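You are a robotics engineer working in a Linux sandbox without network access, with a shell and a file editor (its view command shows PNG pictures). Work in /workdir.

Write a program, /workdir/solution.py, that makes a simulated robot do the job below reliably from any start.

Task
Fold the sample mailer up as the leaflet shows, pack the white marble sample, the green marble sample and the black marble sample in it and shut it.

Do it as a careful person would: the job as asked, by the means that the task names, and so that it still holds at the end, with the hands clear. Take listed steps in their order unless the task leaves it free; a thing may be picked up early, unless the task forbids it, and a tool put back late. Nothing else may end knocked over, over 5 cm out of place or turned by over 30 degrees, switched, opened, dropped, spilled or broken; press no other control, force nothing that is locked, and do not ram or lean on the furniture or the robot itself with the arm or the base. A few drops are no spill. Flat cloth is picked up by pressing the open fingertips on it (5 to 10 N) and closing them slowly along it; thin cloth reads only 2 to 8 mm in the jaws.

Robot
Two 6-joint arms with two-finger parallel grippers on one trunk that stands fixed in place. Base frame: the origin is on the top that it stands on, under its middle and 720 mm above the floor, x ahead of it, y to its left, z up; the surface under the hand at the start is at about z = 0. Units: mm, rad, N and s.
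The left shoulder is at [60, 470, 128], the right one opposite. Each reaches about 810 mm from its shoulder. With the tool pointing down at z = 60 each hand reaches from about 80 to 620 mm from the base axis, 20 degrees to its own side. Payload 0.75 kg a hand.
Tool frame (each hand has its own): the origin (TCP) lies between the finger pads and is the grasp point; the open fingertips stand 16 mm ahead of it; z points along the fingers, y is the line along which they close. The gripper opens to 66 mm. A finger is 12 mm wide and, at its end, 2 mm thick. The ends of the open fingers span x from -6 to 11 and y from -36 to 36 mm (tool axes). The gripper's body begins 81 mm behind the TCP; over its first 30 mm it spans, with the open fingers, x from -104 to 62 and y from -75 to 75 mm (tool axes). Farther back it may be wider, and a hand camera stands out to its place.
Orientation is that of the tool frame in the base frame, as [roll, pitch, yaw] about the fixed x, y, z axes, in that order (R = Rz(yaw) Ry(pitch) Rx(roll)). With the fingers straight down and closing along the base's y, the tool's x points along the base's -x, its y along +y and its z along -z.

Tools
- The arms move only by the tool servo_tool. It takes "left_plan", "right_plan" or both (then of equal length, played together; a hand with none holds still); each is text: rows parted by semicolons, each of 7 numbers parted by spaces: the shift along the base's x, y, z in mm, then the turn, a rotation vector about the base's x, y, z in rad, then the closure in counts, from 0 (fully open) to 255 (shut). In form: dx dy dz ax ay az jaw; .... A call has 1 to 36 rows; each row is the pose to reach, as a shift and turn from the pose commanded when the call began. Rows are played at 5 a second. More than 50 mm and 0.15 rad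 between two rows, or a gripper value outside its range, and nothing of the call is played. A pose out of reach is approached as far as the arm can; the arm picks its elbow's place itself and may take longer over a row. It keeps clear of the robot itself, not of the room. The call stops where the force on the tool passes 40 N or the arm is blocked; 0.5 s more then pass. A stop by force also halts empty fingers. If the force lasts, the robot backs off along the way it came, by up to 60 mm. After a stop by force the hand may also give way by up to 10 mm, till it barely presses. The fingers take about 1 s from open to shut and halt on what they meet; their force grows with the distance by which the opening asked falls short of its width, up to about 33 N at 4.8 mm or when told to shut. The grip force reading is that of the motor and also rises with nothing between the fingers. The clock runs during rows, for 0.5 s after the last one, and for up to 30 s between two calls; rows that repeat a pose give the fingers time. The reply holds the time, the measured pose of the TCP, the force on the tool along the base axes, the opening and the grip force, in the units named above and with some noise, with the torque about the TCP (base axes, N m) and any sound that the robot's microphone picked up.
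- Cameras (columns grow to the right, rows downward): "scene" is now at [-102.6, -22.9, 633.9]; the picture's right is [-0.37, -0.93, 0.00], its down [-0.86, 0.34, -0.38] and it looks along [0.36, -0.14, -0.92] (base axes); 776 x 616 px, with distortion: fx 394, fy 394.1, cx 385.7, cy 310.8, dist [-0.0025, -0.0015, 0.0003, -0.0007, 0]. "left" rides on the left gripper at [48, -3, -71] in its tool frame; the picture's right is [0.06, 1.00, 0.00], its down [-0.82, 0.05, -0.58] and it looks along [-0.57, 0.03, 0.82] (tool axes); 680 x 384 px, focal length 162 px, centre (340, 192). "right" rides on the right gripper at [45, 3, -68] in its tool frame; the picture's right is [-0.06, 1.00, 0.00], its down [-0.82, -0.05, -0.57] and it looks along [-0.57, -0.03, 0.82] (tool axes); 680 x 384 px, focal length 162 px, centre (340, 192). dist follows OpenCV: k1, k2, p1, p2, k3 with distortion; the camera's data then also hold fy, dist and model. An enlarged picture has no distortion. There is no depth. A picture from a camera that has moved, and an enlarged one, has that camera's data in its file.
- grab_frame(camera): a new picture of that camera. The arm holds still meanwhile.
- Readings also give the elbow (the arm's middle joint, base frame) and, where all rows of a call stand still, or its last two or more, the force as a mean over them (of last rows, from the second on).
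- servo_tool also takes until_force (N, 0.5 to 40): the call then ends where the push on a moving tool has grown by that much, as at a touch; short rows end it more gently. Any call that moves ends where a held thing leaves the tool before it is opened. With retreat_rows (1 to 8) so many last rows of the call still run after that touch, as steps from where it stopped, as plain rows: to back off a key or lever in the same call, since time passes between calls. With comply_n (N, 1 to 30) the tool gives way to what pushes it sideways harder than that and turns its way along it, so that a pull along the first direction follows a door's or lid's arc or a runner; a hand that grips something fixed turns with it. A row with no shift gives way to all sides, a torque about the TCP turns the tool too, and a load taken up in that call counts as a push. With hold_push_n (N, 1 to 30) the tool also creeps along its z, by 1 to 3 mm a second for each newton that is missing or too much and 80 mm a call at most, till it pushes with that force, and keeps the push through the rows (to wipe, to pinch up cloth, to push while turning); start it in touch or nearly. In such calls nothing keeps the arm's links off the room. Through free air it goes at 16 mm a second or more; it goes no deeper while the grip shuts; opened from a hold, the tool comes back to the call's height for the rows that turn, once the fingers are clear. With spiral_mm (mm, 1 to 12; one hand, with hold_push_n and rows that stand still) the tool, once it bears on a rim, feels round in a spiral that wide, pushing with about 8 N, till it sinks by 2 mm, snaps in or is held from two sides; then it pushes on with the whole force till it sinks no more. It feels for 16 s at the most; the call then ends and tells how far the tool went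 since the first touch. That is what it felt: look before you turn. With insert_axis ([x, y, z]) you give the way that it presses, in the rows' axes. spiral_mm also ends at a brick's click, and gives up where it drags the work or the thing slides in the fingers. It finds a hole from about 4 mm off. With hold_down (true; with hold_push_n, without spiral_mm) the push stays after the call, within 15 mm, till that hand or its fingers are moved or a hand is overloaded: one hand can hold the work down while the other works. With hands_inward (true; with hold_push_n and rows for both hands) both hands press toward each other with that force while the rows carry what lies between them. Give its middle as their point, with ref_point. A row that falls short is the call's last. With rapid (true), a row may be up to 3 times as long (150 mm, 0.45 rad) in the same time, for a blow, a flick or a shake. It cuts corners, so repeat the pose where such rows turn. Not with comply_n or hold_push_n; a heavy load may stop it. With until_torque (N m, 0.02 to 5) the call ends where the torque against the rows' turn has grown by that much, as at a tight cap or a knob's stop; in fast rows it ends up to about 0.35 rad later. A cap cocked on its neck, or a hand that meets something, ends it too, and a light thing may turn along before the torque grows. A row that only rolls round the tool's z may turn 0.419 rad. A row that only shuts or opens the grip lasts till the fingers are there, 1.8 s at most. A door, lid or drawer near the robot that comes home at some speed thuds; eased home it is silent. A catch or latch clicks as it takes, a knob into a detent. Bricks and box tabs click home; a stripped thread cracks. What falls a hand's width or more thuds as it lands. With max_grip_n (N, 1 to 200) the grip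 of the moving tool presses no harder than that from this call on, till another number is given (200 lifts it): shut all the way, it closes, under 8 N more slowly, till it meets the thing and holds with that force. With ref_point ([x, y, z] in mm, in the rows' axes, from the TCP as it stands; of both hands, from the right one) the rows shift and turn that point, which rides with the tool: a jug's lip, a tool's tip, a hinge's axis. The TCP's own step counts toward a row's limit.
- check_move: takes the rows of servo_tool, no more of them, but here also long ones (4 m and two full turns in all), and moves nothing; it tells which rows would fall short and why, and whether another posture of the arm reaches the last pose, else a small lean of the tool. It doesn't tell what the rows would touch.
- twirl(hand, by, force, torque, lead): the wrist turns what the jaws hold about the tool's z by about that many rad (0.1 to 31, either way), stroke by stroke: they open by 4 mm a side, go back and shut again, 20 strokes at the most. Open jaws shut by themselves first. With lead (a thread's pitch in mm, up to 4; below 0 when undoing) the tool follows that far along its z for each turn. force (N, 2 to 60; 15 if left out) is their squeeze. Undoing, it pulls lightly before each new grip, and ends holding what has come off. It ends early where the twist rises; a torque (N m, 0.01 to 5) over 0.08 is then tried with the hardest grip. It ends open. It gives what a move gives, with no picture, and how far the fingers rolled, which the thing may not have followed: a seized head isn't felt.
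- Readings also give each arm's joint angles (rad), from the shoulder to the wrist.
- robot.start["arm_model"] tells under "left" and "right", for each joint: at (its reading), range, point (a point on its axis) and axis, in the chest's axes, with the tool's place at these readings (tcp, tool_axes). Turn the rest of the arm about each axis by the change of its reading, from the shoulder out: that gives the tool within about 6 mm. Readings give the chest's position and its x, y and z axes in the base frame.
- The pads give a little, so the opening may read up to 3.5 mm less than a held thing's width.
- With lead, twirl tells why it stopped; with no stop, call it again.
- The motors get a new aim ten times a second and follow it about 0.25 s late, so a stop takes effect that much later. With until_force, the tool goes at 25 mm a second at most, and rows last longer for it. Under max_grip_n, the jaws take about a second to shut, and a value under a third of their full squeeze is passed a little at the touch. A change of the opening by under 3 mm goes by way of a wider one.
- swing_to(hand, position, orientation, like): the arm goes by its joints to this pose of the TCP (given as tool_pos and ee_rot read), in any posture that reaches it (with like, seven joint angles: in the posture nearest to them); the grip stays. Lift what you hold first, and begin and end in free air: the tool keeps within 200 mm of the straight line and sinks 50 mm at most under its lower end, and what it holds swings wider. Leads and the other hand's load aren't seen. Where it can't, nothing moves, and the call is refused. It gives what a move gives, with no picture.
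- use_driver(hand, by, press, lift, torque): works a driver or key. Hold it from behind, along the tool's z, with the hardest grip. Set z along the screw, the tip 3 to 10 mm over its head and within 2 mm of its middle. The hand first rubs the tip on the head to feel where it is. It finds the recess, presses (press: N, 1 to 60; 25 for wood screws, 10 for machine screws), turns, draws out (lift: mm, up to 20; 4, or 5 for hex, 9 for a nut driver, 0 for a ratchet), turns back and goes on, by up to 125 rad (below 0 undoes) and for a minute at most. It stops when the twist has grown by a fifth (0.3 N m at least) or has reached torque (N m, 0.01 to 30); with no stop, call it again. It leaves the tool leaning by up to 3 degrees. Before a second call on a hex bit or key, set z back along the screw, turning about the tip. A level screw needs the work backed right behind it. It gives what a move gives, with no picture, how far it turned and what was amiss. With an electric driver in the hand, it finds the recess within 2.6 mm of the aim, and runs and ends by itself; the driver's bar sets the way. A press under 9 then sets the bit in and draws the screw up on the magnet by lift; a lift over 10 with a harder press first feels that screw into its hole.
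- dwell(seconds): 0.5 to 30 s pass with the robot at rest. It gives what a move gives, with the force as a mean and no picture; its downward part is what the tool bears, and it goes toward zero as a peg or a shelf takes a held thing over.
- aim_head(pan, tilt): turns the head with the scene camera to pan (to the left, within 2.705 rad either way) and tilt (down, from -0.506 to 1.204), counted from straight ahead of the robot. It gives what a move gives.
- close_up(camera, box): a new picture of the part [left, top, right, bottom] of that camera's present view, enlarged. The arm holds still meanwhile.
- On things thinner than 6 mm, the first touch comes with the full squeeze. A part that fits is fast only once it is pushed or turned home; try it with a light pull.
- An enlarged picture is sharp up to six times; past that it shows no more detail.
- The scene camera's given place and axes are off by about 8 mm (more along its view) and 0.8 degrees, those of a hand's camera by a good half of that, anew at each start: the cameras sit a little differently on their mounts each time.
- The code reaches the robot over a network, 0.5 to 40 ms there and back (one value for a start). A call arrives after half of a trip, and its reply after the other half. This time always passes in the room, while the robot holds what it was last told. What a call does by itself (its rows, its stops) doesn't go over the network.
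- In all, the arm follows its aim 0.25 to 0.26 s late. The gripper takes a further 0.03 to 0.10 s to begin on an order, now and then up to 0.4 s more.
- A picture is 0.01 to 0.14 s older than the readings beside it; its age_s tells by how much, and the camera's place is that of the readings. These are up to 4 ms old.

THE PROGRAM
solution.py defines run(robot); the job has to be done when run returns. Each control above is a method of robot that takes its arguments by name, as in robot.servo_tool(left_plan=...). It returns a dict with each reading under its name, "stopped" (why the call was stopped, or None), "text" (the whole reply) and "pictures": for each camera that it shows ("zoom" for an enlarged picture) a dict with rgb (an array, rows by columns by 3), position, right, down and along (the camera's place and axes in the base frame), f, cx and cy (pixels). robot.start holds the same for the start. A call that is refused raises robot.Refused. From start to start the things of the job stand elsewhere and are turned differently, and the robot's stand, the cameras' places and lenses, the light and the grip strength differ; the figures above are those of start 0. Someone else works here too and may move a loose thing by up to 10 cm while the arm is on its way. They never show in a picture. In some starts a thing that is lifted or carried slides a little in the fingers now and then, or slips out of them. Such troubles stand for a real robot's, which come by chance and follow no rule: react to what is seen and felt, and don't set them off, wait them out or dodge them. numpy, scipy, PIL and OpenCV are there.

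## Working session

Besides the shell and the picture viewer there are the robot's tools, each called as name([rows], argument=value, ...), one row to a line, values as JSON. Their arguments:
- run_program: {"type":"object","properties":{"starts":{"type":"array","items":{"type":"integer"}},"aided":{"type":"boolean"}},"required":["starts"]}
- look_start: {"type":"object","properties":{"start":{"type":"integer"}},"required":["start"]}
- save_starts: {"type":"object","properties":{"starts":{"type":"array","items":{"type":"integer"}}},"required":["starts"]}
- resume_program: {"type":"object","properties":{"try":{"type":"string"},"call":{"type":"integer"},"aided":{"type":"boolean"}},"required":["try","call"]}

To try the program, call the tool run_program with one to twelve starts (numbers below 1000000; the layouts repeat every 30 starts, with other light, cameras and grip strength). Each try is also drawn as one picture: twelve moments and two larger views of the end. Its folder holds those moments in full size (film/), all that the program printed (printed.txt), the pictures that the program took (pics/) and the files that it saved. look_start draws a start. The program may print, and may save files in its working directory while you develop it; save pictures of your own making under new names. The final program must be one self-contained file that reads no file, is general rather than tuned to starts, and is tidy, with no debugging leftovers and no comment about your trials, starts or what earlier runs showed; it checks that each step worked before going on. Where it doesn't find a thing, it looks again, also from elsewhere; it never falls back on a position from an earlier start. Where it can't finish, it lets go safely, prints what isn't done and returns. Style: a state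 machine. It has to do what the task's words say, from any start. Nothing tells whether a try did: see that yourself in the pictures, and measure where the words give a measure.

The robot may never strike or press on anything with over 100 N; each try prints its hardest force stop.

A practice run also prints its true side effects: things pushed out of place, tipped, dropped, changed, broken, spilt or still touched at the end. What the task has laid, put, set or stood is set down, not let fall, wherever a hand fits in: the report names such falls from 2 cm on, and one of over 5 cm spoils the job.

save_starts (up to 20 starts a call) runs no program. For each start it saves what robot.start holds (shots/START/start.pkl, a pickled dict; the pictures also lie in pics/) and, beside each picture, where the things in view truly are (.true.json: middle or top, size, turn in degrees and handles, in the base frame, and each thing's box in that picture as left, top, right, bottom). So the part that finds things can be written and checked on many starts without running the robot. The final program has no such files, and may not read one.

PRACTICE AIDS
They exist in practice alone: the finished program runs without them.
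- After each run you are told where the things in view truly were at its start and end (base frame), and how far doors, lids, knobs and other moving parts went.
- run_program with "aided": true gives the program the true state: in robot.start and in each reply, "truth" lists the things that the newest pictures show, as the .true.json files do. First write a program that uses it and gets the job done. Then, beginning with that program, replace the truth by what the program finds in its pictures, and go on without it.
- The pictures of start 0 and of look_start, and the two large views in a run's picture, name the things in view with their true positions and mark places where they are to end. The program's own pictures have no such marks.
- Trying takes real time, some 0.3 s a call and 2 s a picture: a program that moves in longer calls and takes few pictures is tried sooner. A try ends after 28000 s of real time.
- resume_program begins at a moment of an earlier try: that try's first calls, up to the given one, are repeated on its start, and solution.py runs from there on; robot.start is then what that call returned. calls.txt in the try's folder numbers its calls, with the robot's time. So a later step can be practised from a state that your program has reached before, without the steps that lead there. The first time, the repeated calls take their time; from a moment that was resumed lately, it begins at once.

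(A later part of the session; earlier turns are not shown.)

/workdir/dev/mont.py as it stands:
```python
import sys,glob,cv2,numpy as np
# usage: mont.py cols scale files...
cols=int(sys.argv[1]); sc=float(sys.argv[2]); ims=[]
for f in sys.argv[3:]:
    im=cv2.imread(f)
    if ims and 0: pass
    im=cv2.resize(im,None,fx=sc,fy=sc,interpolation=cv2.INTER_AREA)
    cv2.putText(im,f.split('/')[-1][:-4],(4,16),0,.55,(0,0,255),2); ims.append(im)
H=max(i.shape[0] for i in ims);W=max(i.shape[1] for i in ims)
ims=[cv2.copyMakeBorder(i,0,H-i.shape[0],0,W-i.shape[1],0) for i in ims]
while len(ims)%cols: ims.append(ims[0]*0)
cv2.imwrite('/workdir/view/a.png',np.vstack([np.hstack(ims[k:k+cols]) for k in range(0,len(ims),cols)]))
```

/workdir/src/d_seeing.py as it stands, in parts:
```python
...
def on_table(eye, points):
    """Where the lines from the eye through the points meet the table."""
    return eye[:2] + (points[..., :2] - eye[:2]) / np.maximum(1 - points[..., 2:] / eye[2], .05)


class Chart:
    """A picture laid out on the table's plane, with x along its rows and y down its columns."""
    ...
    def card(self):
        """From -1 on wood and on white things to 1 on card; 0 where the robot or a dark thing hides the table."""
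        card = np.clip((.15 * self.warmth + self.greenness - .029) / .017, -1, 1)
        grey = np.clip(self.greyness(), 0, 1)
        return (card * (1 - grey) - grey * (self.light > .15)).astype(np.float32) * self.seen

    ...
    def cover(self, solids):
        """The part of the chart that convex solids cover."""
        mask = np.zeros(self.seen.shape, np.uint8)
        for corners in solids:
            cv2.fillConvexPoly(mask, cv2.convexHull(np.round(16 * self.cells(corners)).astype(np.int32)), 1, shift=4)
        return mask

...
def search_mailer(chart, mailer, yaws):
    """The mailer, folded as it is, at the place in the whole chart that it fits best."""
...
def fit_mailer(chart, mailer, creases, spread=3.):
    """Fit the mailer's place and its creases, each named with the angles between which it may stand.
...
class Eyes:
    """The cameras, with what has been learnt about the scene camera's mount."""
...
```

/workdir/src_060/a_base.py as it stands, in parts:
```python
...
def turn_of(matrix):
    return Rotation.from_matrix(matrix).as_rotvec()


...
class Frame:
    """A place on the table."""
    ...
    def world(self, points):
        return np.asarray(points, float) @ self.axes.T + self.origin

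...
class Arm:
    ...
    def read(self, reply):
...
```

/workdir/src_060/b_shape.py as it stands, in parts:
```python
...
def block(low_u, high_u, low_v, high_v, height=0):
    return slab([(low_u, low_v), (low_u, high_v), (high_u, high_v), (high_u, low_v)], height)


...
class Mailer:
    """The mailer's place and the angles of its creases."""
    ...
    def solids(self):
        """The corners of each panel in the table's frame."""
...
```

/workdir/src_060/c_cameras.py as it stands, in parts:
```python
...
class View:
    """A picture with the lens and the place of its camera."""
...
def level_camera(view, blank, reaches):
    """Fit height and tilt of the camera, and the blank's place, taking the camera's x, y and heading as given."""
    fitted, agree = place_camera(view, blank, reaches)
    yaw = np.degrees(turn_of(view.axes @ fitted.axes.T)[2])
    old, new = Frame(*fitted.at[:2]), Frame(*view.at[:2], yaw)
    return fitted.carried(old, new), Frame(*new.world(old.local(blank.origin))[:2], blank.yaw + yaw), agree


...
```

```bash
cd /workdir; dev/S 065 2>&1 | tail -15; cat runs/065_start136/log.txt | head -30; ls runs/065_start136 runs/065_start136/pics | head -30; grep -h "FAILED\|MOVED" runs/065_start1{2,3}*/log.txt | cut -c1-200 | head -60
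```

```text
120 l=94 bw=88 tf=85 llw=101 rlw=98 [(3, -41), (2, -1), (3, 40)] | seen l=88 t=89 | F 1 M 0
121 l=94 bw=88 tf=85 llw=100 rlw=98 [(1, -43), (0, 0), (2, 41)] | seen l=90 t=88 | F 3 M 0
122 l=95 bw=87 tf=84 llw=100 rlw=100 [(1, -43), (-3, 2), (3, 45)] | seen l=92 t=80 | F 5 M 1
123 l=94 bw=88 tf=85 llw=99 rlw=100 [(1, -42), (-1, 0), (3, 43)] | seen l=89 t=81 | F 1 M 0
124 l=94 bw=88 tf=85 llw=100 rlw=99 [(9, -43), (5, 0), (8, 43)] | seen l=87 t=88 | F 3 M 2
128 l=94 bw=88 tf=85 llw=100 rlw=100 [(2, -39), (-2, 2), (5, 42)] | seen l=91 t=85 | F 3 M 0
131 l=94 bw=88 tf=85 llw=99 rlw=99 [(3, -42), (2, 1), (2, 44)] | seen l=90 t=85 | F 4 M 1
133 l=93 bw=89 tf=86 llw=100 rlw=99 [(4, -43), (3, 1), (4, 42)] | seen l=91 t=85 | F 1 M 0
134 l=96 bw=87 tf=83 llw=100 rlw=99 [(3, -42), (-2, 1), (3, 44)] | seen l=89 t=91 | F 3 M 0
135 l=94 bw=88 tf=85 llw=100 rlw=99 [(3, -44), (-2, 0), (6, 41)] | seen l=92 t=89 | F 1 M 0
136 l=None bw=None tf=None llw=None rlw=None [(-104, 238), (50, 244), (-28, 311)] | seen  | F 4 M 0
137 l=94 bw=88 tf=85 llw=100 rlw=99 [(3, -41), (2, 2), (3, 42)] | seen l=94 t=85 | F 1 M 1
#0 t0 STATE survey cpu 0
#5 t5   look (176.9 -250.2 -32.1) bare 3197 
#5 t5      true (192.0 -247.0 -32.0) 
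#7 t5   look (176.9 -249.3 -32.0) bare 3148 
#7 t5      true (192.0 -247.0 -32.0) 
#11 t9   look (175.6 -250.3 -32.1) bare 3148 
#11 t9      true (192.0 -247.0 -32.0) 
#15 t11   look (178.5 -249.3 -31.9) bare 2927 
#15 t11      true (192.0 -247.0 -32.0) 
#16 t11 FAILED look:1264<survey:1389 the mailer is not to be seen
#16 t11 STATE survey cpu 5
#21 t15   look (176.9 -250.3 -32.1) bare 3275 
#21 t15      true (192.0 -247.0 -32.0) 
#23 t15   look (176.8 -249.0 -32.1) bare 3098 
#23 t15      true (192.0 -247.0 -32.0) 
#27 t19   look (175.6 -250.3 -32.1) bare 3164 
#27 t19      true (192.0 -247.0 -32.0) 
#31 t22   look (178.6 -248.0 -32.0) bare 2880 
#31 t22      true (192.0 -247.0 -32.0) 
#32 t22 FAILED look:1264<survey:1389 the mailer is not to be seen
#32 t22 STATE survey cpu 10
#37 t26   look (176.9 -250.2 -32.0) bare 3220 
#37 t26      true (192.0 -247.0 -32.0) 
#39 t26   look (177.0 -249.5 -31.9) bare 3117 
#39 t26      true (192.0 -247.0 -32.0) 
#43 t29   look (175.5 -250.3 -32.1) bare 3186 
#43 t29      true (192.0 -247.0 -32.0) 
#47 t32   look (178.2 -247.9 -32.0) bare 2867 
#47 t32      true (192.0 -247.0 -32.0) 
#48 t32 FAILED look:1264<survey:1389 the mailer is not to be seen
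runs/065_start136:
calls.txt
film
film.png
log.txt
mark_0.pkl
mark_16.pkl
mark_32.pkl
mark_48.pkl
pics
printed.txt
solution.py
trace.txt

runs/065_start136/pics:
000_left.json
000_left.png
000_right.json
000_right.png
000_scene.json
000_scene.png
004_scene.json
004_scene.png
005_zoom.json
005_zoom.png
006_scene.json
006_scene.png
007_zoom.json
007_zoom.png
008_scene.json
#37 t51 FAILED pick:1322<park:1373<clear_table:1410 the cameras do not agree on the green sample
#25 t25 FAILED pick:1322<park:1373<clear_table:1410 the cameras do not agree on the black sample
#88 t112 FAILED pick:1332<park:1373<clear_table:1410 the fingers missed the green sample
#101 t140 FAILED pick:1322<park:1373<clear_table:1410 the cameras do not agree on the green sample
#33 t45 FAILED pick:1322<park:1373<clear_table:1410 the cameras do not agree on the black sample
#62 t92 FAILED pick:1322<park:1373<clear_table:1410 the cameras do not agree on the white sample
#67 t103 FAILED pick:1322<park:1373<clear_table:1410 the cameras do not agree on the white sample
#79 t118 MOVED leaflet [ 519. -279.  133.] [ 521. -279.  133.]
#96 t145 FAILED pick:1322<park:1373<clear_table:1410 the cameras do not agree on the white sample
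#234 t353 FAILED front_wall:1462 a hand was stopped: stopped in row 11 (left hand): the force on the tool passed its limit at 40 N (the readings are from after the stop); the commanded pose is now the
#218 t313 FAILED front_wall:1462 a hand was stopped: stopped in row 7 (left hand): the force on the tool passed its limit at 40 N (the readings are from after the stop); the commanded pose is now the 
#23 t31 FAILED check_hold:1338<set_down:1342<park:1380<clear_table:1410 the sample slipped out of the fingers
#90 t135 FAILED check_hold:1338<set_down:1342<park:1380<clear_table:1410 the sample slipped out of the fingers
#111 t171 FAILED check_hold:1338<set_down:1342<park:1380<clear_table:1410 the sample slipped out of the fingers
#252 t398 MOVED barrel lid [295. 265.  13.] [295. 268.  13.]
#269 t434 MOVED barrel lid [295. 268.  13.] [294. 271.  13.]
#13 t17 FAILED pick:1322<park:1373<clear_table:1410 the cameras do not agree on the black sample
#483 t821 FAILED raise_side:1664<side_walls:1595 a hand was stopped: stopped in row 1 (left hand): the force on the tool passed its limit at 50 N (the readings are from after the stop); the commanded 
#503 t854 FAILED raise_side:1666<side_walls:1595 a hand was stopped: stopped in row 3 (left hand): the force on the tool passed its limit at 41 N (the readings are from after the stop); the commanded 
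#13 t21 FAILED pick:1322<park:1373<clear_table:1410 the cameras do not agree on the green sample
#82 t124 FAILED check_hold:1338<set_down:1342<park:1380<clear_table:1410 the sample slipped out of the fingers
#157 t224 MOVED leaflet [ 498. -245.  133.] [ 500. -245.  133.]
#598 t985 FAILED look_closely:1311<pick:1324<pack:1727 the black sample is not where it was seen
#712 t1138 FAILED check_hold:1338<set_down:1342<pack:1731 the sample slipped out of the fingers
#13 t17 FAILED pick:1322<park:1373<clear_table:1410 the cameras do not agree on the white sample
#13 t17 FAILED pick:1322<park:1373<clear_table:1410 the cameras do not agree on the black sample
#27 t36 FAILED check_hold:1338<set_down:1342<park:1380<clear_table:1410 the sample slipped out of the fingers
#67 t92 FAILED check_hold:1338<set_down:1342<park:1380<clear_table:1410 the sample slipped out of the fingers
#13 t17 FAILED pick:1322<park:1373<clear_table:1410 the cameras do not agree on the black sample
#16 t11 FAILED look:1264<survey:1389 the mailer is not to be seen
#32 t22 FAILED look:1264<survey:1389 the mailer is not to be seen
#48 t32 FAILED look:1264<survey:1389 the mailer is not to be seen
#64 t42 FAILED look:1264<survey:1389 the mailer is not to be seen
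#15 t23 FAILED pick:1322<park:1373<clear_table:1410 the cameras do not agree on the black sample
#131 t185 MOVED leaflet [ 521. -255.  133.] [ 523. -255.  133.]
```

```bash
cd /workdir; cat src/c_cameras.py src/d_seeing.py
```

```text
# ---------------------------------------------------------------- pictures

class View:
    """A picture with the lens and the place of its camera."""

    def __init__(self, picture, at=None, axes=None):
        self.picture, self.rgb = picture, picture['rgb']
        self.at = vec(*picture['position']) if at is None else at
        if axes is None:
            axes = Rotation.from_matrix(np.array([picture['right'], picture['down'], picture['along']]).T).as_matrix()
        self.axes = axes
        self.focal = vec(picture['f'], picture.get('fy', picture['f']))
        self.centre = vec(picture['cx'], picture['cy'])

    def pixels(self, points):
        seen = (np.asarray(points, float) - self.at) @ self.axes
        flat = seen[..., :2] / np.maximum(seen[..., 2:], 1e-3)
        if self.picture.get('dist') is not None:
            k1, k2, p1, p2, k3 = self.picture['dist']
            a, b, r = flat[..., :1], flat[..., 1:], np.minimum((flat ** 2).sum(-1, keepdims=True), 2.5)
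            flat = flat * (1 + k1 * r + k2 * r ** 2 + k3 * r ** 3) + np.concatenate(
                [2 * p1 * a * b + p2 * (r + 2 * a * a), p1 * (r + 2 * b * b) + 2 * p2 * a * b], -1)
        return flat * self.focal + self.centre

    def inside(self, pixels, margin=3):
        return ((pixels > margin) & (pixels < vec(*self.rgb.shape[1::-1]) - margin)).all(-1)

    def moved(self, step):
        """The same picture from a camera shifted (mm) and turned (mrad) by the step."""
        return View(self.picture, self.at + step[:3], turn(step[3:] * 1e-3) @ self.axes)

    def carried(self, old, new):
        """The same picture from a camera that stands to the new frame as this one does to the old."""
        return View(self.picture, new.world(old.local(self.at)), new.axes @ old.axes.T @ self.axes)


def sample(image, pixels):
    """The image's values at the pixels."""
    pixels = np.asarray(pixels, np.float32)
    grid = pixels.reshape(-1, pixels.shape[-2], 2) - .5
    values = cv2.remap(image, grid[..., 0], grid[..., 1], cv2.INTER_LINEAR, borderMode=cv2.BORDER_REPLICATE)
    return values.reshape(pixels.shape[:-1] + image.shape[2:])


def cardness(rgb):
    """High on the card, lower on the wooden table."""
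    colours = rgb.astype(np.float32)
    return cv2.GaussianBlur(1.3 * colours[..., 1] - colours[..., 2], (0, 0), .7)


def edge_normals(view, points, normals, tangents):
    """Where edge points lie in the picture, with the edges' directions and outward normals there."""
    pixels = view.pixels(points)
    along = view.pixels(points + .5 * tangents) - pixels
    along /= np.linalg.norm(along, axis=1)[:, None] + 1e-9
    across = np.c_[along[:, 1], -along[:, 0]]
    across *= np.sign(((view.pixels(points + .5 * normals) - pixels) * across).sum(1) + 1e-12)[:, None]
    return pixels, along, across


def peaks(response, offsets, reach):
    """For each row, the offset and the height of the strongest response near the middle."""
    best = np.clip((response * np.exp(-.5 * (offsets / (.9 * reach)) ** 2)).argmax(1), 1, len(offsets) - 2)
    before, top, after = (response[np.arange(len(best)), best + k] for k in (-1, 0, 1))
    fine = np.clip(.5 * (before - after) / np.minimum(before - 2 * top + after, -1e-6), -1, 1)
    return offsets[best] + .5 * fine, top


def place_camera(view, blank, reaches=(22, 12, 6, 3, 2, 2)):
    """Fit a camera's place to the flat blank's edges. Returns the view and how many edge points agree."""
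    points, normals = blank.world(FLAT_EDGES[0]), FLAT_EDGES[1] @ blank.axes.T
    image = cardness(view.rgb)
    bright = view.rgb.max(-1)
    hidden = cv2.dilate((bright < .42 * np.percentile(bright, 90)).astype(np.uint8), np.ones((5, 5))).astype(np.float32)
    for reach in reaches:
        pixels, along, across = edge_normals(view, points, normals, np.cross(normals, [0, 0, 1.]))
        offsets = np.arange(-reach - 1, reach + 1.01, .5)
        line = pixels[:, None] + offsets[:, None] * across[:, None]
        profile = sum(sample(image, line + k * along[:, None]) for k in (-1, 0, 1)) / 3
        offset, height = peaks(profile[:, :-4] - profile[:, 4:], offsets[2:-2], reach)
        found = pixels + offset[:, None] * across
        good = (view.inside(pixels) & ((points - view.at) @ view.axes[:, 2] > 20) & (height > 5)
                & (sample(hidden, found) < .01))
        if good.sum() < 20:
            return view, 0
        for k in range(6):
            now = view.pixels(points[good])
            miss = ((found[good] - now) * across[good]).sum(1)
            slopes = np.stack([((view.moved(.01 * unit).pixels(points[good]) - now) * across[good]).sum(1) / .01
                               for unit in np.eye(6)], 1)
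            scale = max(.35, reach / 4 * .75 ** k)
            weighted = slopes.T / (1 + (miss / scale) ** 2) ** (2 if k else 1)
            view = view.moved(np.linalg.solve(weighted @ slopes + 1e-3 * scale ** 2 * np.eye(6), weighted @ miss))
    return view, int((np.abs(miss) < .7).sum())


def level_camera(view, blank, reaches):
    """Fit height and tilt of the camera, and the blank's place, taking the camera's x, y and heading as given."""
    fitted, agree = place_camera(view, blank, reaches)
    yaw = np.degrees(turn_of(view.axes @ fitted.axes.T)[2])
    old, new = Frame(*fitted.at[:2]), Frame(*view.at[:2], yaw)
    return fitted.carried(old, new), Frame(*new.world(old.local(blank.origin))[:2], blank.yaw + yaw), agree


def hand_view(arm, picture):
    """A hand camera's picture at the camera's calibrated place."""
    given = View(picture)
    at, axes = (given.at - arm.read_at) @ arm.read_axes, arm.read_axes.T @ given.axes
    return View(picture, arm.at + arm.axes @ (at + arm.mount[:3] - vec(0, 0, TIP_AHEAD)),
                arm.axes @ turn(arm.mount[3:]) @ axes)


def sighting(arm, given, fitted):
    """The linear equations that one located picture gives for joint errors, arm shift and camera mount."""
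    at, axes, jacobian = arm.forward(arm.joints)
    jacobian[:3] += np.cross(jacobian[3:].T, given.at - at).T
    zero = np.zeros((3, 3))
    slopes = np.hstack([jacobian, np.vstack([np.eye(3), zero]), np.block([[axes, zero], [zero, axes]])])
    weights = vec(1, 1, 1, 200, 200, 200)
    return slopes * weights[:, None], np.r_[fitted.at - given.at, turn_of(fitted.axes @ given.axes.T)] * weights


def calibrate(arm, sightings):
    """Solve the sightings for the arm's errors. Returns the typical miss in mm."""
    slopes, seen = (np.concatenate(part) for part in zip(*sightings))
    spread = vec(.02, .02, .02, .03, .03, .03, 10, 10, 1.5, 3, 3, 3, .006, .006, .006)
    weights = np.ones(len(seen))
    for _ in range(6):
        weighted = slopes.T * weights
        errors = np.linalg.solve(weighted @ slopes + np.diag(.5 / spread ** 2), weighted @ seen)
        miss = seen - slopes @ errors
        weights = 1 / (1 + (miss / 1.2) ** 2)
    arm.joint_error, arm.shift, arm.mount = errors[:6], errors[6:9], errors[9:]
    arm.correct()
    return 1.48 * float(np.median(np.abs(miss)))


# ---------------------------------------------------------------- finding things

def on_table(eye, points):
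    """Where the lines from the eye through the points meet the table."""
    return eye[:2] + (points[..., :2] - eye[:2]) / np.maximum(1 - points[..., 2:] / eye[2], .05)


class Chart:
    """A picture laid out on the table's plane, with x along its rows and y down its columns."""

    def __init__(self, view, low, high, scale, wood=None):
        self.eye, self.low, self.scale = view.at, vec(*low), scale
        x, y = np.meshgrid(*(np.arange(a, b, scale) for a, b in zip(low, high)))
        self.places = np.dstack([x, y, 0 * x])
        pixels = view.pixels(self.places)
        self.seen = view.inside(pixels, 1) & ((self.places - view.at) @ view.axes[:, 2] > 10)
        self.rgb = sample(view.rgb.astype(np.float32), pixels)
        red, green, blue = cv2.split(cv2.GaussianBlur(np.log(self.rgb + 4), (0, 0), .8))
        tints = np.dstack([red - blue, green - (red + blue) / 2, red])
        self.wood = self.wood_among(tints[self.seen]) if wood is None else wood
        self.warmth, self.greenness, self.light = np.moveaxis(tints - self.wood, 2, 0).astype(np.float32)

    @staticmethod
    def wood_among(tints):
        """The commonest warm tint."""
        warm = tints[tints[:, 0] > np.percentile(tints[:, 0], 90) - .25]
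        wood = np.median(warm[warm[:, 1] < np.median(warm[:, 1])], 0)
        for _ in range(4):
            wood = np.median(warm[(np.abs(warm - wood)[:, :2] < (.09, .035)).all(1)], 0)
        return wood

    def greyness(self):
        """From -1 on wood and card to 1 on grey, black, white or green things."""
        return np.clip((-self.warmth - .15) / .07 + np.maximum(-self.light - .5, 0) / .12, -1, 1) * self.seen

    def card(self):
        """From -1 on wood and on white things to 1 on card; 0 where the robot or a dark thing hides the table."""
        card = np.clip((.15 * self.warmth + self.greenness - .029) / .017, -1, 1)
        grey = np.clip(self.greyness(), 0, 1)
        return (card * (1 - grey) - grey * (self.light > .15)).astype(np.float32) * self.seen

    def cells(self, points):
        """Where the points show in the chart."""
        return (on_table(self.eye, points) - self.low) / self.scale

    def cover(self, solids):
        """The part of the chart that convex solids cover."""
        mask = np.zeros(self.seen.shape, np.uint8)
        for corners in solids:
            cv2.fillConvexPoly(mask, cv2.convexHull(np.round(16 * self.cells(corners)).astype(np.int32)), 1, shift=4)
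        return mask

    def total(self, evidence, solids):
        """The evidence summed over what the solids cover, in square millimetres."""
        mask = self.cover(solids)
        return cv2.mean(evidence, mask)[0] * cv2.countNonZero(mask) * self.scale ** 2

    def sweep(self, evidence, solids, about):
        """For each cell, the evidence summed over what the solids would cover if `about` were moved there."""
        mask = self.cover(solids)
        anchor = np.round(self.cells(about)).astype(int)
        left, top, width, height = cv2.boundingRect(np.vstack([cv2.findNonZero(mask)[:, 0], anchor]).astype(np.int32))
        return self.scale ** 2 * cv2.filter2D(evidence, -1, mask[top:top + height, left:left + width].astype(np.float32),
                                              anchor=(int(anchor[0] - left), int(anchor[1] - top)),
                                              borderType=cv2.BORDER_CONSTANT)


def climb(score, spread, rounds):
    """The step from zero at which the score is highest, found by an evolution strategy."""
    random = np.random.default_rng(0)
    step, scatter = np.zeros(len(spread)), np.diag(np.square(spread, dtype=float))
    for _ in range(rounds):
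        tries = random.multivariate_normal(np.zeros(len(step)), scatter, 14)
        tries = np.vstack([tries, -tries])
        best = tries[np.argsort([-score(step + each) for each in tries])[:7]]
        step, scatter = step + best.mean(0), .68 * scatter + .32 * best.T @ best / len(best)
    return step


def search_mailer(chart, mailer, yaws):
    """The mailer, folded as it is, at the place in the whole chart that it fits best."""
    evidence, middle = chart.card(), chart.places.mean((0, 1))
    best = -np.inf, None
    for yaw in yaws:
        sums = chart.sweep(evidence, Mailer(Frame(*middle[:2], yaw), mailer.angles).solids(), middle)
        cell = np.unravel_index(sums.argmax(), sums.shape)
        best = max(best, (sums[cell], Frame(*chart.places[cell][:2], yaw)), key=lambda found: found[0])
    return Mailer(best[1], mailer.angles)


def fit_mailer(chart, mailer, creases, spread=3.):
    """Fit the mailer's place and its creases, each named with the angles between which it may stand.

    Returns the mailer and the area of it that lies where the chart shows bare table.
    """
    evidence, names = chart.card(), list(creases)

    def score(step):
        return chart.total(evidence, mailer.changed(names, step).solids()) - 1.5 * np.abs(step[3:]).sum()

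    for rounds in (10, 26):
        for k, (name, (low, high)) in enumerate(creases.items()):
            steps = np.outer(np.r_[0, np.arange(low, high + 1, 4) - mailer.angles[name]], np.eye(3 + len(names))[3 + k])
            mailer = mailer.changed(names, max(steps, key=score))
        mailer = mailer.changed(names, climb(score, [spread, spread, spread / 3] + [2.5] * len(names), rounds))
        spread = 1.5
    bare = (cv2.GaussianBlur(evidence, (0, 0), 1.5) < -.5) & (chart.greyness() < 0) & (chart.cover(mailer.solids()) > 0)
    return mailer, cv2.countNonZero(cv2.erode(bare.astype(np.uint8), np.ones((3, 3)))) * chart.scale ** 2


def colour_of(chart, frame):
    """Which of the three samples lies at the frame."""
    mask = chart.cover([frame.world(SAMPLE * (.92, .85, 1))]) > 0
    if np.percentile(chart.greenness[mask], 65) > .085:
        return 'green'
    return 'white' if np.percentile(chart.light[mask], 30) > -.25 else 'black'


def find_samples(chart, count, doubt=0):
    """The things in the chart that have a sample's outline, best first, each as (fit, colour, frame).

    The fit is 1 for a grey outline with clear table all round it, and 0 where the two look alike.
    `doubt` is by how much the camera's height may be off.
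    """
    evidence, middle = chart.greyness() + ~chart.seen * np.float32(.5), chart.places.mean((0, 1))
    halo = SAMPLE * (42 / 35, 24.5 / 17.5, 1)

    def contrast(measure, frame, lift=0):
        solids = [[frame.world(solid) + lift * UP] for solid in (SAMPLE, halo)]
        inner, outer = map(measure, solids)
        area, whole = (chart.cover(solid).sum() * chart.scale ** 2 + 1e-6 for solid in solids)
        return (inner / area - (outer - inner) / (whole - area + 1e-6)) / 2

    def fit(frame, step):
        return contrast(lambda solids: chart.total(evidence, solids), frame.moved(step), step[3]) - (step[3] / 70) ** 2

    yaws = np.arange(0, 180, 12)
    fits = np.array([contrast(lambda solids: chart.sweep(evidence, solids, middle), Frame(*middle[:2], yaw))
                     for yaw in yaws])
    best, found = fits.max(0), []
    for _ in range(count):
        cell = np.unravel_index(best.argmax(), best.shape)
        if best[cell] < .35:
            break
        best[np.linalg.norm(chart.places - chart.places[cell], axis=2) < 38] = 0
        frame = Frame(*chart.places[cell][:2], yaws[fits[:, cell[0], cell[1]].argmax()])
        step = climb(lambda each: fit(frame, each), [3, 3, 5, doubt], 14 + doubt)
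        found.append((fit(frame, step), colour_of(chart, frame.moved(step)), frame.moved(step)))
    return sorted(found, key=lambda each: -each[0])


class Eyes:
    """The cameras, with what has been learnt about the scene camera's mount."""
    PANS, TILT = (0, -.35, .35), 1.1
    TABLE = (-200, -640), (620, 440)

    def __init__(self, body):
        self.body, self.shift, self.twist = body, np.zeros(3), np.eye(3)
        self.view = self.wood = self.pan = None

    def scene_view(self, picture):
        given = View(picture)
        return View(picture, given.at + given.axes @ self.shift, given.axes @ self.twist)

    def overview(self, pan=0):
        """A chart of the whole table."""
        if pan != self.pan:
            self.body.call('aim_head', pan=pan, tilt=self.TILT)
        self.pan, self.view = pan, self.scene_view(self.body.picture('scene'))
        chart = Chart(self.view, *self.TABLE, 4)
        self.wood = chart.wood
        return chart

    def close_view(self, points, pan=0):
        """An enlarged picture of the part of the scene in which the points lie."""
        if pan != self.pan:
            self.overview(pan)
        size, pixels = vec(*self.view.rgb.shape[1::-1]) - 1, self.view.pixels(points)
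        half = size * min(.5, (np.ptp(pixels, axis=0) / size).max() / 2 + .015)
        middle = np.clip((pixels.min(0) + pixels.max(0)) / 2, half, size - half)
        reply = self.body.call('close_up', camera='scene', box=[int(x) for x in (*(middle - half), *(middle + half))])
        return self.scene_view(reply['pictures']['zoom'])

    def close_chart(self, points, scale, pan=0):
        view = self.close_view(points, pan)
        flat = on_table(view.at, points)
        return Chart(view, flat.min(0) - 10, flat.max(0) + 10, scale, self.wood)

    def hand_chart(self, hand, points, scale):
        view = hand_view(self.body.arms[hand], self.body.picture(hand))
        flat = on_table(view.at, points)
        return Chart(view, flat.min(0), flat.max(0), scale)

    def level(self, blank):
        """Learn the scene camera's height and tilt from the flat blank. Returns the blank's place, if its edges show."""
        view = self.close_view(blank.world(slab(1.1 * OUTLINE, CARD)))
        fitted, blank, agree = level_camera(view, blank, (22, 12, 6, 3, 2, 2))
        if agree < 120:
            return None
        self.twist = View(view.picture).axes.T @ fitted.axes
        self.adopt(fitted.at - view.at)
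        return blank

    def adopt(self, shift):
        """Take the scene camera to be so far from where it was thought to be."""
        self.shift = self.shift + shift @ View(self.view.picture).axes
        self.view = self.scene_view(self.view.picture)

    def grey_area(self, corners):
        """How many square millimetres within the corners show marble rather than card or wood."""
        chart = self.close_chart(corners, 1.5)
        return chart.total((chart.warmth < -.12).astype(np.float32), [corners])

    def samples(self, colours):
        """Where the samples of these colours lie. Those not seen at once are sought with the head turned."""
        found = {}
        for pan in self.PANS:
            for fit, colour, frame in find_samples(self.close_chart(block(-70, 600, -300, 380), 2, pan), 10):
                if fit > .68 and colour in colours and -35 < frame.x < 565 and -260 < frame.y < 335:
                    found.setdefault(colour, frame)
            if len(found) == len(colours):
                return found
        raise Failed('the %s sample is not to be seen' % ' and the '.join(set(colours) - set(found)))
```

```bash
cd /workdir; python3 dev/mont.py 2 1 runs/065_start136/pics/004_scene.png runs/065_start136/pics/005_zoom.png
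```

```text
(no output)
```

View /workdir/view/a.png

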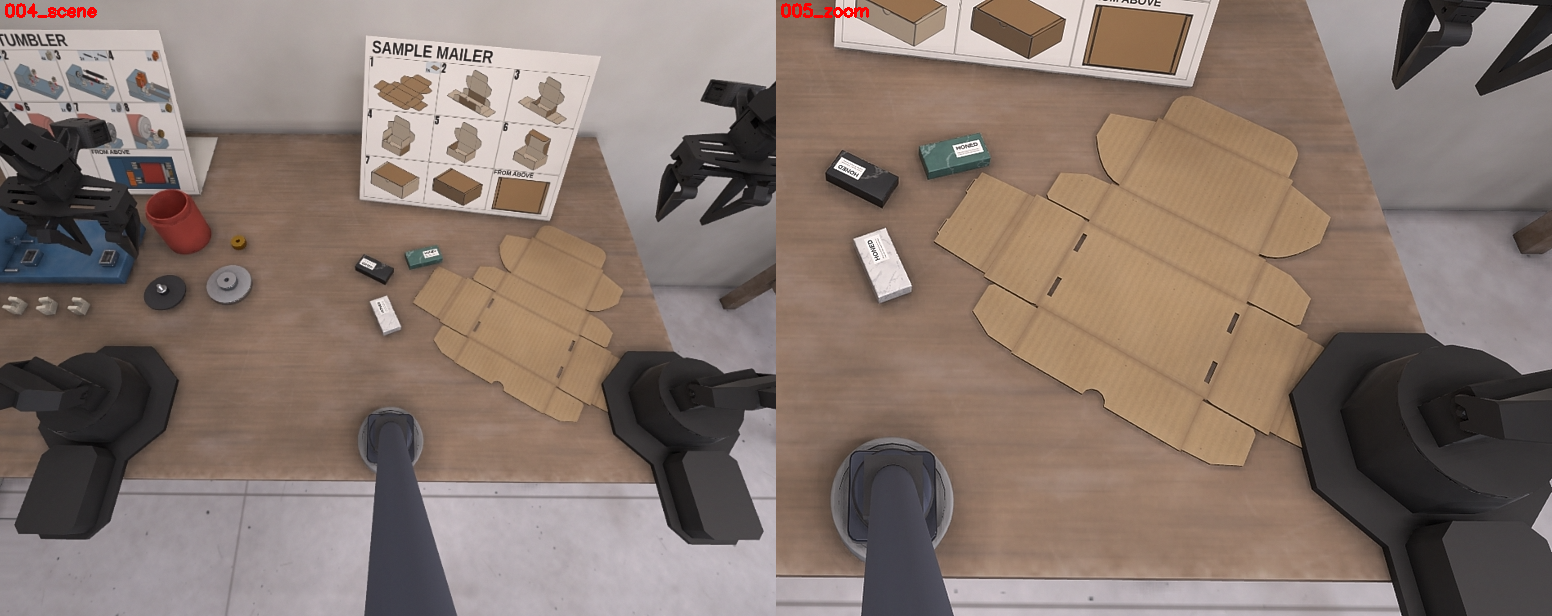

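```bash
cd /workdir/dev; cat > t136.py <<'E'
import glob,json,sys
for f in sorted(glob.glob('/workdir/src/[a-g]_*.py')): exec(compile(open(f).read(),f,'exec'))
np.set_printoptions(precision=2,suppress=True)
def pic(p):
    d=json.load(open(p+'.json')); d['rgb']=cv2.imread(p+'.png')[:,:,::-1].copy(); return d
R='/workdir/runs/065_start136/pics/'
v=View(pic(R+'004_scene')); ch=Chart(v,*Eyes.TABLE,4); m=search_mailer(ch,Mailer(Frame()),range(-180,180,6))
z=View(pic(R+'005_zoom')); P=np.vstack([m.frame.world(block(-150,290,-235,235)),*m.solids()]); fl=on_table(z.at,P)
c=Chart(z,fl.min(0)-10,fl.max(0)+10,1.25,ch.wood); m2,bare=fit_mailer(c,m,{},4); print(bare,ch.wood,vars(m2.frame))
e=((c.card()+1)*127).astype(np.uint8); e=cv2.cvtColor(e,cv2.COLOR_GRAY2BGR); cs,_=cv2.findContours(c.cover(m2.solids()),0,1); cv2.drawContours(e,cs,-1,(0,0,255),1)
cv2.imwrite('/workdir/view/a.png',np.hstack([e,c.rgb[:,:,::-1].astype(np.uint8)]))
f,b,agree=level_camera(z,m2.frame,(22,12,6,3,2,2)); print(agree,f.at-z.at,turn_of(f.axes@z.axes.T)*57,b.x,b.y,b.yaw)
c=Chart(f,fl.min(0)-10,fl.max(0)+10,1.25,ch.wood); print(fit_mailer(c,Mailer(b),{},4)[1])
E
python3 t136.py; for d in ../runs/06[35]*; do grep -m1 " look " $d/log.txt | awk '{printf "%s ", $8}'; done; echo; cat ../runs/06[35]*/log.txt | grep " look " | grep -v "^#[0-9]\{1,2\} " | sed 's/.*bare //' | awk '{print $1}' | sort -n | tail -30 | xargs
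```

```text
3196.875 [ 0.34 -0.03  4.9 ] {'x': np.float64(176.911825583792), 'y': np.float64(-250.21577163472688), 'yaw': np.float64(-32.08214155256883), 'origin': array([ 176.91, -250.22,    0.  ]), 'axes': array([[ 0.85,  0.53,  0.  ],
       [-0.53,  0.85,  0.  ],
       [ 0.  ,  0.  ,  1.  ]])}
185 [ 0.    0.   28.08] [-0.15 -0.13  0.  ] 194.0127396221222 -259.238435343747 -32.76387663457522
59.375
314 41 41 8 34 50 64 1617 80 283 52 61 62 1800 31 61 52 44 75 34 0 119 3197 44 
88 88 88 88 88 89 89 91 91 92 92 92 94 95 95 96 97 97 100 100 102 108 109 112 112 122 124 155 188 1003
```

View /workdir/view/a.png

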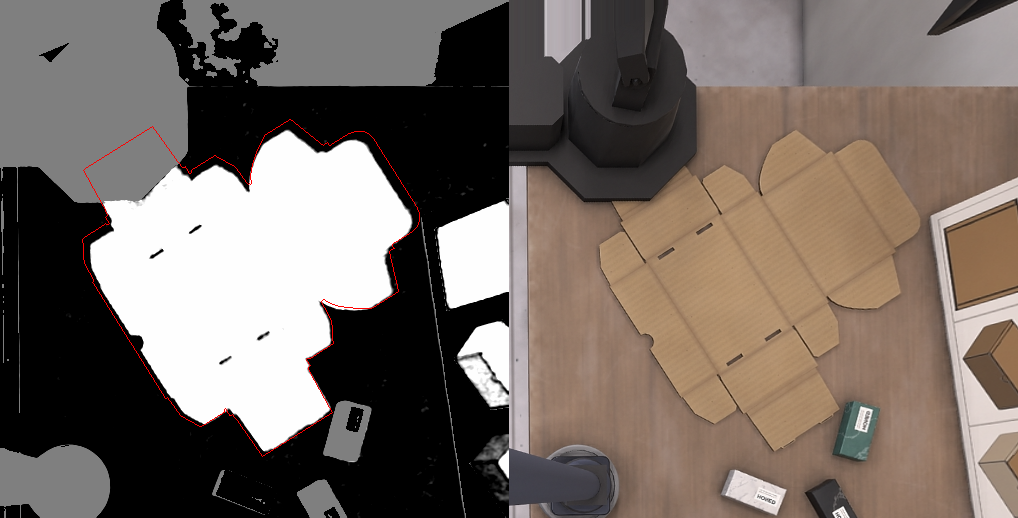

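```bash
cd /workdir; awk -F'[# ]' '$2>=470 && $2<=530' runs/065_start128/log.txt | cut -c1-230; awk -F'[# ]' '$2>=476 && $2<=506' runs/065_start128/trace.txt | cut -c1-220; grep -n "samples\|true (" runs/065_start128/log.txt | sed -n '/#1[0-9][0-9] /p' | tail -12 | cut -c1-200
```

```text
#472 t803 STATE side_walls cpu 45
#473 t803   look (215.1 0.4 3.7) bare 8 b=86 lo=-3 lt=5 li=-0 ro=89
#473 t803      true (206.0 -2.0 4.0) lbe=73 low=1
#483 t821 !! raise_side:1664<side_walls:1595 stopped in row 1 (left hand): the force on the tool passed its limit at 50 N (the readings are from after the stop); the commanded pose is now the measured one
#483 t821 FAILED raise_side:1664<side_walls:1595 a hand was stopped: stopped in row 1 (left hand): the force on the tool passed its limit at 50 N (the readings are from after the stop); the commanded pose is now the measured one
#493 t837 STATE side_walls cpu 46
#494 t837   look (215.9 1.8 4.2) bare 19 b=86 lo=-3 lt=6 li=-1 ro=89
#494 t837      true (207.0 -1.0 4.0) lbe=73 low=1
#503 t854 !! raise_side:1666<side_walls:1595 stopped in row 3 (left hand): the force on the tool passed its limit at 41 N (the readings are from after the stop); the commanded pose is now the measured one
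#503 t854 FAILED raise_side:1666<side_walls:1595 a hand was stopped: stopped in row 3 (left hand): the force on the tool passed its limit at 41 N (the readings are from after the stop); the commanded pose is now the measured one
#513 t870 STATE side_walls cpu 47
#514 t870   look (216.7 -1.1 3.7) bare 17 b=86 lo=-5 lt=8 li=-2 ro=89
#514 t870      true (208.0 -4.0 4.0) lbe=73
#476 t810 grip_front_wall:1622<side_walls:1593 | r [-61.6 -61.8  82.1] e[ 0.5 -1.2 -0.9] F[-1. -2. -0.] g40.6
#477 t811 grip_front_wall:1622<side_walls:1593 | r [-61.6 -61.8  82.1] e[-0.4 -0.4 -1.4] F[-2. -3. -1.] g40.6
#478 t812 grip_front_wall:1623<side_walls:1593 | r [-61.6 -48.   34. ] e[ 0.   0.7 -0.3] F[0. 1. 1.] g40.6
#479 t814 grip_front_wall:1624<side_walls:1593 | r [-56.6 -48.   34. ] e[-1.9 -0.4 -1.8] F[-2. -2.  0.] g1.7
#480 t818 raise_side:1664<side_walls:1595 | l [-30.  205.7  38.4] e[ 3.3 -1.   6.7] F[-1.  1.  6.] g65.7
#481 t819 raise_side:1664<side_walls:1595 | l [-30.  205.7  38.4] e[ 8.9 -2.7  5.2] F[ 6.  3. 14.] g64.6
#482 t820 raise_side:1664<side_walls:1595 | l [-30.  205.7  38.4] e[ 7.  -2.4  4.8] F[ 7.  9. 26.] g63.3
#483 t821 raise_side:1664<side_walls:1595 | l [-26.5 201.7  44.9] e[0. 0. 0.] F[-0.  3.  5.] g65.5
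#484 t822 let_go:1247 | l [-26.5 201.7  44.9] e[-0.1  0.2 -0. ] F[ 0. -1.  2.] g65.5
#485 t823 let_go:1247 | l [-27.3 252.3  77.1] e[ 3.3 -1.3  0.6] F[ 1. -1. -0.] g65.7
#486 t824 let_go:1247 | l [-24. 251. 130.] e[-0.1  1.4 -1.5] F[-0.  1. -2.] g65.7
#487 t828 let_go:1247 | l [ 41.  397.7 200. ] e[ 1.1  1.3 -0.4] F[-1.  1. -2.] g65.7
#489 t830 let_go:1247 | r [-57.3 -48.4  32.1] e[ 1.8 -0.9 -1.4] F[-0. -2.  0.] g19.8
#490 t830 let_go:1247 | r [-57.3 -64.9  89.8] e[ 1.9 -1.5  0.2] F[-1.  0. -2.] g19.8
#491 t832 let_go:1247 | r [-55.4 -66.4 130. ] e[ 2.6 -2.1 -0.6] F[-0.  1. -1.] g19.8
#492 t836 let_go:1247 | r [  37.3 -423.8  230. ] e[ 1.1 -1.2 -1.6] F[-2.  0. -2.] g19.8
#494 t837 look:1258<side_walls:1583 close_up
#495 t842 grip_front_wall:1622<side_walls:1593 | r [-61.6 -61.8  82.1] e[ 0.2 -0.8 -0. ] F[1. 1. 1.] g40.5
#496 t844 grip_front_wall:1623<side_walls:1593 | r [-61.6 -48.   34. ] e[-0.6  1.1 -0.6] F[-0. -0.  1.] g40.5
#497 t845 grip_front_wall:1624<side_walls:1593 | r [-56.6 -48.   34. ] e[-0.9 -0.3 -1.7] F[-1. -3. -0.] g1.8
#498 t849 raise_side:1664<side_walls:1595 | l [-30.  205.7  38.4] e[ 2.9 -5.   6.2] F[ 0.  6. 16.] g64.6
#499 t850 raise_side:1664<side_walls:1595 | l [-30.  205.7  38.4] e[ 5.9 -5.5  5.3] F[ 3. -2. 16.] g63.6
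#500 t851 raise_side:1664<side_walls:1595 | l [-30.  205.7  38.4] e[ 2.3 -3.7  5.4] F[ 5. -8. 14.] g63.6
#501 t852 raise_side:1664<side_walls:1595 | l [-30.  205.7  38.4] e[ 1.8 -3.2  4.6] F[ 1. -4. 28.] g62.6
#502 t853 raise_side:1665<side_walls:1595 | r [-56.6 -51.8  38. ] e[-0.7  0.7 -0.2] F[ 2.  3. -0.] g1.8
#503 t854 raise_side:1666<side_walls:1595 | l [-25.6 199.6  43.6] e[0. 0. 0.] F[ 0. -2. -2.] g65.6
#504 t855 let_go:1247 | l [-25.6 199.6  43.6] e[-0.2  0.3  0.3] F[-0. -1.  1.] g65.8
#505 t856 let_go:1247 | l [-26.5 250.   76.1] e[-1.3  2.6 -1.4] F[ 1. -2.  0.] g65.8
#506 t857 let_go:1247 | l [-27.8 252.7 130. ] e[-1.6  3.7 -3. ] F[-1. -0. -2.] g65.8
43:#100 t152   samples green 0.95 (104.4 265.0 86.4) black 0.94 (-20.3 262.3 86.7) white 0.92 (42.6 260.8 86.6) black 0.73 (34.3 383.4 -0.9) white 0.60 (485.8 -52.9 90.7) white 0.60 (563.7 -30.8 0.8) 
44:#100 t152      true (46.0 263.0 -93.0) (108.0 268.0 86.0) (-16.0 264.0 -93.0)
47:#101 t152      true (200.0 -261.0 5.0) 
50:#118 t176      true (152.0 -138.0 6.0) 
53:#137 t200      true (207.0 11.0 36.0) 
56:#138 t200      true (207.0 11.0 36.0) 
66:#179 t276   samples green 0.95 (116.2 270.8 86.4) black 0.94 (-8.5 267.7 87.0) white 0.91 (54.3 266.9 86.5) white 0.63 (500.0 -46.8 89.8) white 0.58 (578.9 -26.7 1.7)
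67:#179 t276      true (46.0 263.0 -93.0) (108.0 268.0 86.0) (-16.0 264.0 -93.0)
70:#180 t276      true (207.0 11.0 36.0) 
73:#194 t296      true (191.0 -2.0 39.0) 
76:#195 t296      true (191.0 -2.0 39.0) 
```

```bash
cd /workdir; awk -F'[# ]' '$2>=585 && $2<=740' runs/065_start131/log.txt | grep -v "true (2[01][0-9]\.\|look" | cut -c1-200 | head -70
```

```text
#590 t976 STATE side_walls cpu 50
#591 t976 STATE pack cpu 51
#594 t976   samples white 0.96 (54.8 278.2 89.8) black 0.93 (115.3 276.3 89.6) green 0.92 (-4.4 276.7 90.2) black 0.78 (66.8 387.7 1.4)
#594 t976      true (60.0 276.0 -90.0) (0.0 274.0 -90.0) (121.0 274.0 90.0)
#596 t983   samples black 0.93 (117.2 272.3 90.4) white 0.59 (56.8 277.4 89.7)
#596 t983      true (60.0 276.0 -90.0) (0.0 274.0 -90.0) (121.0 261.0 90.0)
#598 t985   samples black 0.90 (118.9 223.6 90.3) black 0.78 (188.3 236.4 119.7) black 0.74 (60.3 277.5 89.9) black 0.57 (51.6 237.7 69.6)
#598 t985      true (60.0 276.0 -90.0) (0.0 274.0 -90.0) (122.0 219.0 90.0)
#603 t994 STATE pack cpu 54
#606 t994   samples white 0.94 (54.6 278.5 90.0) green 0.92 (-4.3 276.8 90.0) black 0.91 (117.1 221.5 89.8) black 0.76 (36.8 387.7 -2.0)
#606 t994      true (60.0 276.0 -90.0) (0.0 274.0 -90.0) (122.0 219.0 90.0)
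#608 t1001   samples black 0.92 (118.3 221.2 90.0) white 0.85 (57.8 277.6 90.3) black 0.81 (42.1 162.2 67.6)
#608 t1001      true (60.0 276.0 -90.0) (0.0 274.0 -90.0) (122.0 219.0 90.0)
#610 t1002   samples black 0.92 (119.1 220.9 90.7) black 0.81 (50.7 180.5 67.2) white 0.81 (58.2 277.3 89.9) black 0.78 (189.0 183.9 119.0)
#610 t1002      true (60.0 276.0 -90.0) (0.0 274.0 -90.0) (122.0 219.0 90.0)
#630 t1028 STATE pack cpu 57
#633 t1028   samples white 0.95 (54.9 278.1 90.0) black 0.92 (109.5 264.3 89.7) green 0.92 (-4.4 276.7 90.2) black 0.79 (71.0 387.3 0.5)
#633 t1028      true (60.0 276.0 -90.0) (0.0 274.0 -90.0) (115.0 262.0 89.0)
#635 t1034   samples green 0.89 (-3.5 276.7 90.0) white 0.75 (53.3 278.0 90.2) black 0.67 (-72.9 236.1 90.3) white 0.60 (-74.8 320.2 90.4)
#635 t1034      true (60.0 276.0 -90.0) (0.0 274.0 -90.0) (115.0 262.0 89.0)
#637 t1036   samples green 0.83 (-4.0 276.3 89.5) black 0.70 (53.0 277.7 91.6) black 0.64 (-67.4 237.4 79.9) white 0.58 (-74.5 319.1 91.2)
#637 t1036      true (60.0 276.0 -90.0) (0.0 274.0 -90.0) (115.0 262.0 89.0)
#660 t1068 STATE pack cpu 60
#663 t1068   samples white 0.95 (54.8 278.2 89.6) black 0.92 (109.8 264.3 89.4) green 0.92 (216.1 -25.5 4.0) black 0.77 (66.8 387.7 1.4)
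#663 t1068      true (60.0 276.0 -90.0) (217.0 -27.0 -176.0) (115.0 262.0 89.0)
#665 t1075   samples white 0.91 (55.6 277.9 90.0) black 0.81 (-14.0 218.8 68.9) black 0.69 (109.7 265.4 92.9)
#665 t1075      true (60.0 276.0 -90.0) (217.0 -27.0 -176.0) (115.0 262.0 89.0)
#667 t1076   samples white 0.82 (55.7 278.3 89.9) black 0.82 (-7.5 236.4 69.9) black 0.62 (110.7 264.8 89.8)
#667 t1076      true (60.0 276.0 -90.0) (217.0 -27.0 -176.0) (115.0 262.0 89.0)
#695 t1117 STATE pack cpu 62
#698 t1117   samples green 0.94 (219.0 -47.7 5.2) black 0.91 (110.9 264.5 88.7) white 0.86 (210.8 49.7 4.6) black 0.79 (71.7 387.4 0.5)
#700 t1123   samples black 0.91 (111.8 265.0 88.9) black 0.80 (36.5 208.2 67.0)
#702 t1125   samples black 0.91 (112.2 265.0 89.9) black 0.83 (45.0 224.8 66.2) black 0.77 (183.9 225.1 117.9)
#712 t1138 FAILED check_hold:1338<set_down:1342<pack:1731 the sample slipped out of the fingers
#718 t1149 STATE pack cpu 65
#721 t1149   samples green 0.94 (218.9 -47.7 5.0) black 0.89 (185.5 170.1 10.0) white 0.86 (210.8 49.7 4.6)
#724 t1158   samples black 0.91 (186.8 169.2 9.5) black 0.78 (142.4 74.4 38.7) black 0.75 (118.2 237.4 119.2)
#726 t1160   samples black 0.92 (186.9 169.1 9.5) black 0.92 (187.8 168.9 9.3) black 0.80 (159.9 90.5 37.5) black 0.64 (135.5 228.8 166.6)
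```

```bash
cd /workdir; ls runs/065_start128/pics | grep -E "^(47|49|51)" ; python3 dev/mont.py 2 1 runs/065_start128/pics/473_zoom.png runs/065_start128/pics/494_zoom.png; awk -F'[# ]' '$2>=514 && $2<=532' runs/065_start128/trace.txt | cut -c1-160; grep "samples\|true (" runs/065_start128/log.txt | grep -A1 samples | tail -22 | head -4| cut -c1-200
```

```text
472_left.json
472_left.png
473_right.json
473_right.png
478_zoom.json
478_zoom.png
#514 t870 look:1258<side_walls:1583 close_up
#515 t875 grip_front_wall:1622<side_walls:1593 | r [-61.6 -61.8  82.1] e[-2.1 -0.8 -2.3] F[ 0. -0.  1.] g40.2
#516 t876 grip_front_wall:1622<side_walls:1593 | r [-61.6 -61.8  82.1] e[-0.1  1.2 -0.6] F[-1. -0. -2.] g40.2
#517 t877 grip_front_wall:1622<side_walls:1593 | r [-61.6 -61.8  82.1] e[ 0.3 -0.1  0.8] F[-0.  1. -1.] g40.2
#518 t878 grip_front_wall:1623<side_walls:1593 | r [-61.6 -48.   34. ] e[0.6 0.6 0.6] F[1. 0. 0.] g40.2
#519 t880 grip_front_wall:1624<side_walls:1593 | r [-56.6 -48.   34. ] e[-1.3 -0.4 -1.2] F[-1. -3.  1.] g1.8
#520 t884 raise_side:1664<side_walls:1595 | l [-30.  205.7  38.4] e[ 0.9 -2.2  4.3] F[-0. 10. 17.] g65.3
#521 t885 raise_side:1664<side_walls:1595 | l [-30.  205.7  38.4] e[ 1.3 -2.5  3.6] F[ 0. -0. 14.] g64.0
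#522 t886 raise_side:1664<side_walls:1595 | l [-30.  205.7  38.4] e[ 1.5 -2.5  3.5] F[-2. -1. 21.] g63.6
#523 t887 raise_side:1664<side_walls:1595 | l [-30.  205.7  38.4] e[ 3.8 -2.2  3. ] F[ 2. -1. 20.] g63.1
#524 t888 raise_side:1665<side_walls:1595 | r [-56.6 -51.8  38. ] e[-0.1  0.3 -0.1] F[ 1.  3. -2.] g1.8
#525 t890 raise_side:1666<side_walls:1595 | l [-30.  173.8  36.1] e[5.4 2.2 2.7] F[-1. 12. 28.] g63.4
#526 t890 raise_side:1667<side_walls:1595 | r [-56.6 -48.   34. ] e[ 1.1 -0.9 -0.8] F[-1. -4. -0.] g1.8
#527 t892 raise_side:1668<side_walls:1595 | r [-56.6 -48.   33.2] e[ 1.1 -0.6 -0.5] F[-1. -6. 18.] g1.8
#528 t896 raise_side:1669<side_walls:1595 | l [-30.   72.1  92.8] e[-2.1  5.3 -5.5] F[-1.  6.  6.] g65.3
#530 t899 raise_side:1670<side_walls:1595 grab_frame
#531 t899 raise_side:1670<side_walls:1595 grab_frame
#532 t902 raise_side:1671<side_walls:1595 | l [-30.  195.4  95.6] e[ -3.8   7.6 -11.9] F[ 0. -1. -1.] g66.0
#587 t987      true (46.0 263.0 -93.0) (103.0 264.0 90.0) (-16.0 264.0 -93.0)
#589 t994   samples black 0.93 (-7.8 264.7 87.7) white 0.75 (53.7 262.9 89.2)
#589 t994      true (46.0 263.0 -93.0) (103.0 264.0 90.0) (-16.0 264.0 -93.0)
#591 t995   samples black 0.85 (-7.8 265.2 86.8) black 0.65 (51.7 263.2 87.3)[ WARN:0@0.010] global loadsave.cpp:275 findDecoder imread_('runs/065_start128/pics/473_zoom.png'): can't open/read file: check file path/integrity
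Traceback (most recent call last):
  File "/workdir/dev/mont.py", line 7, in <module>
    im=cv2.resize(im,None,fx=sc,fy=sc,interpolation=cv2.INTER_AREA)
cv2.error: OpenCV(4.12.0) /io/opencv/modules/imgproc/src/resize.cpp:4208: error: (-215:Assertion failed) !ssize.empty() in function 'resize'
```

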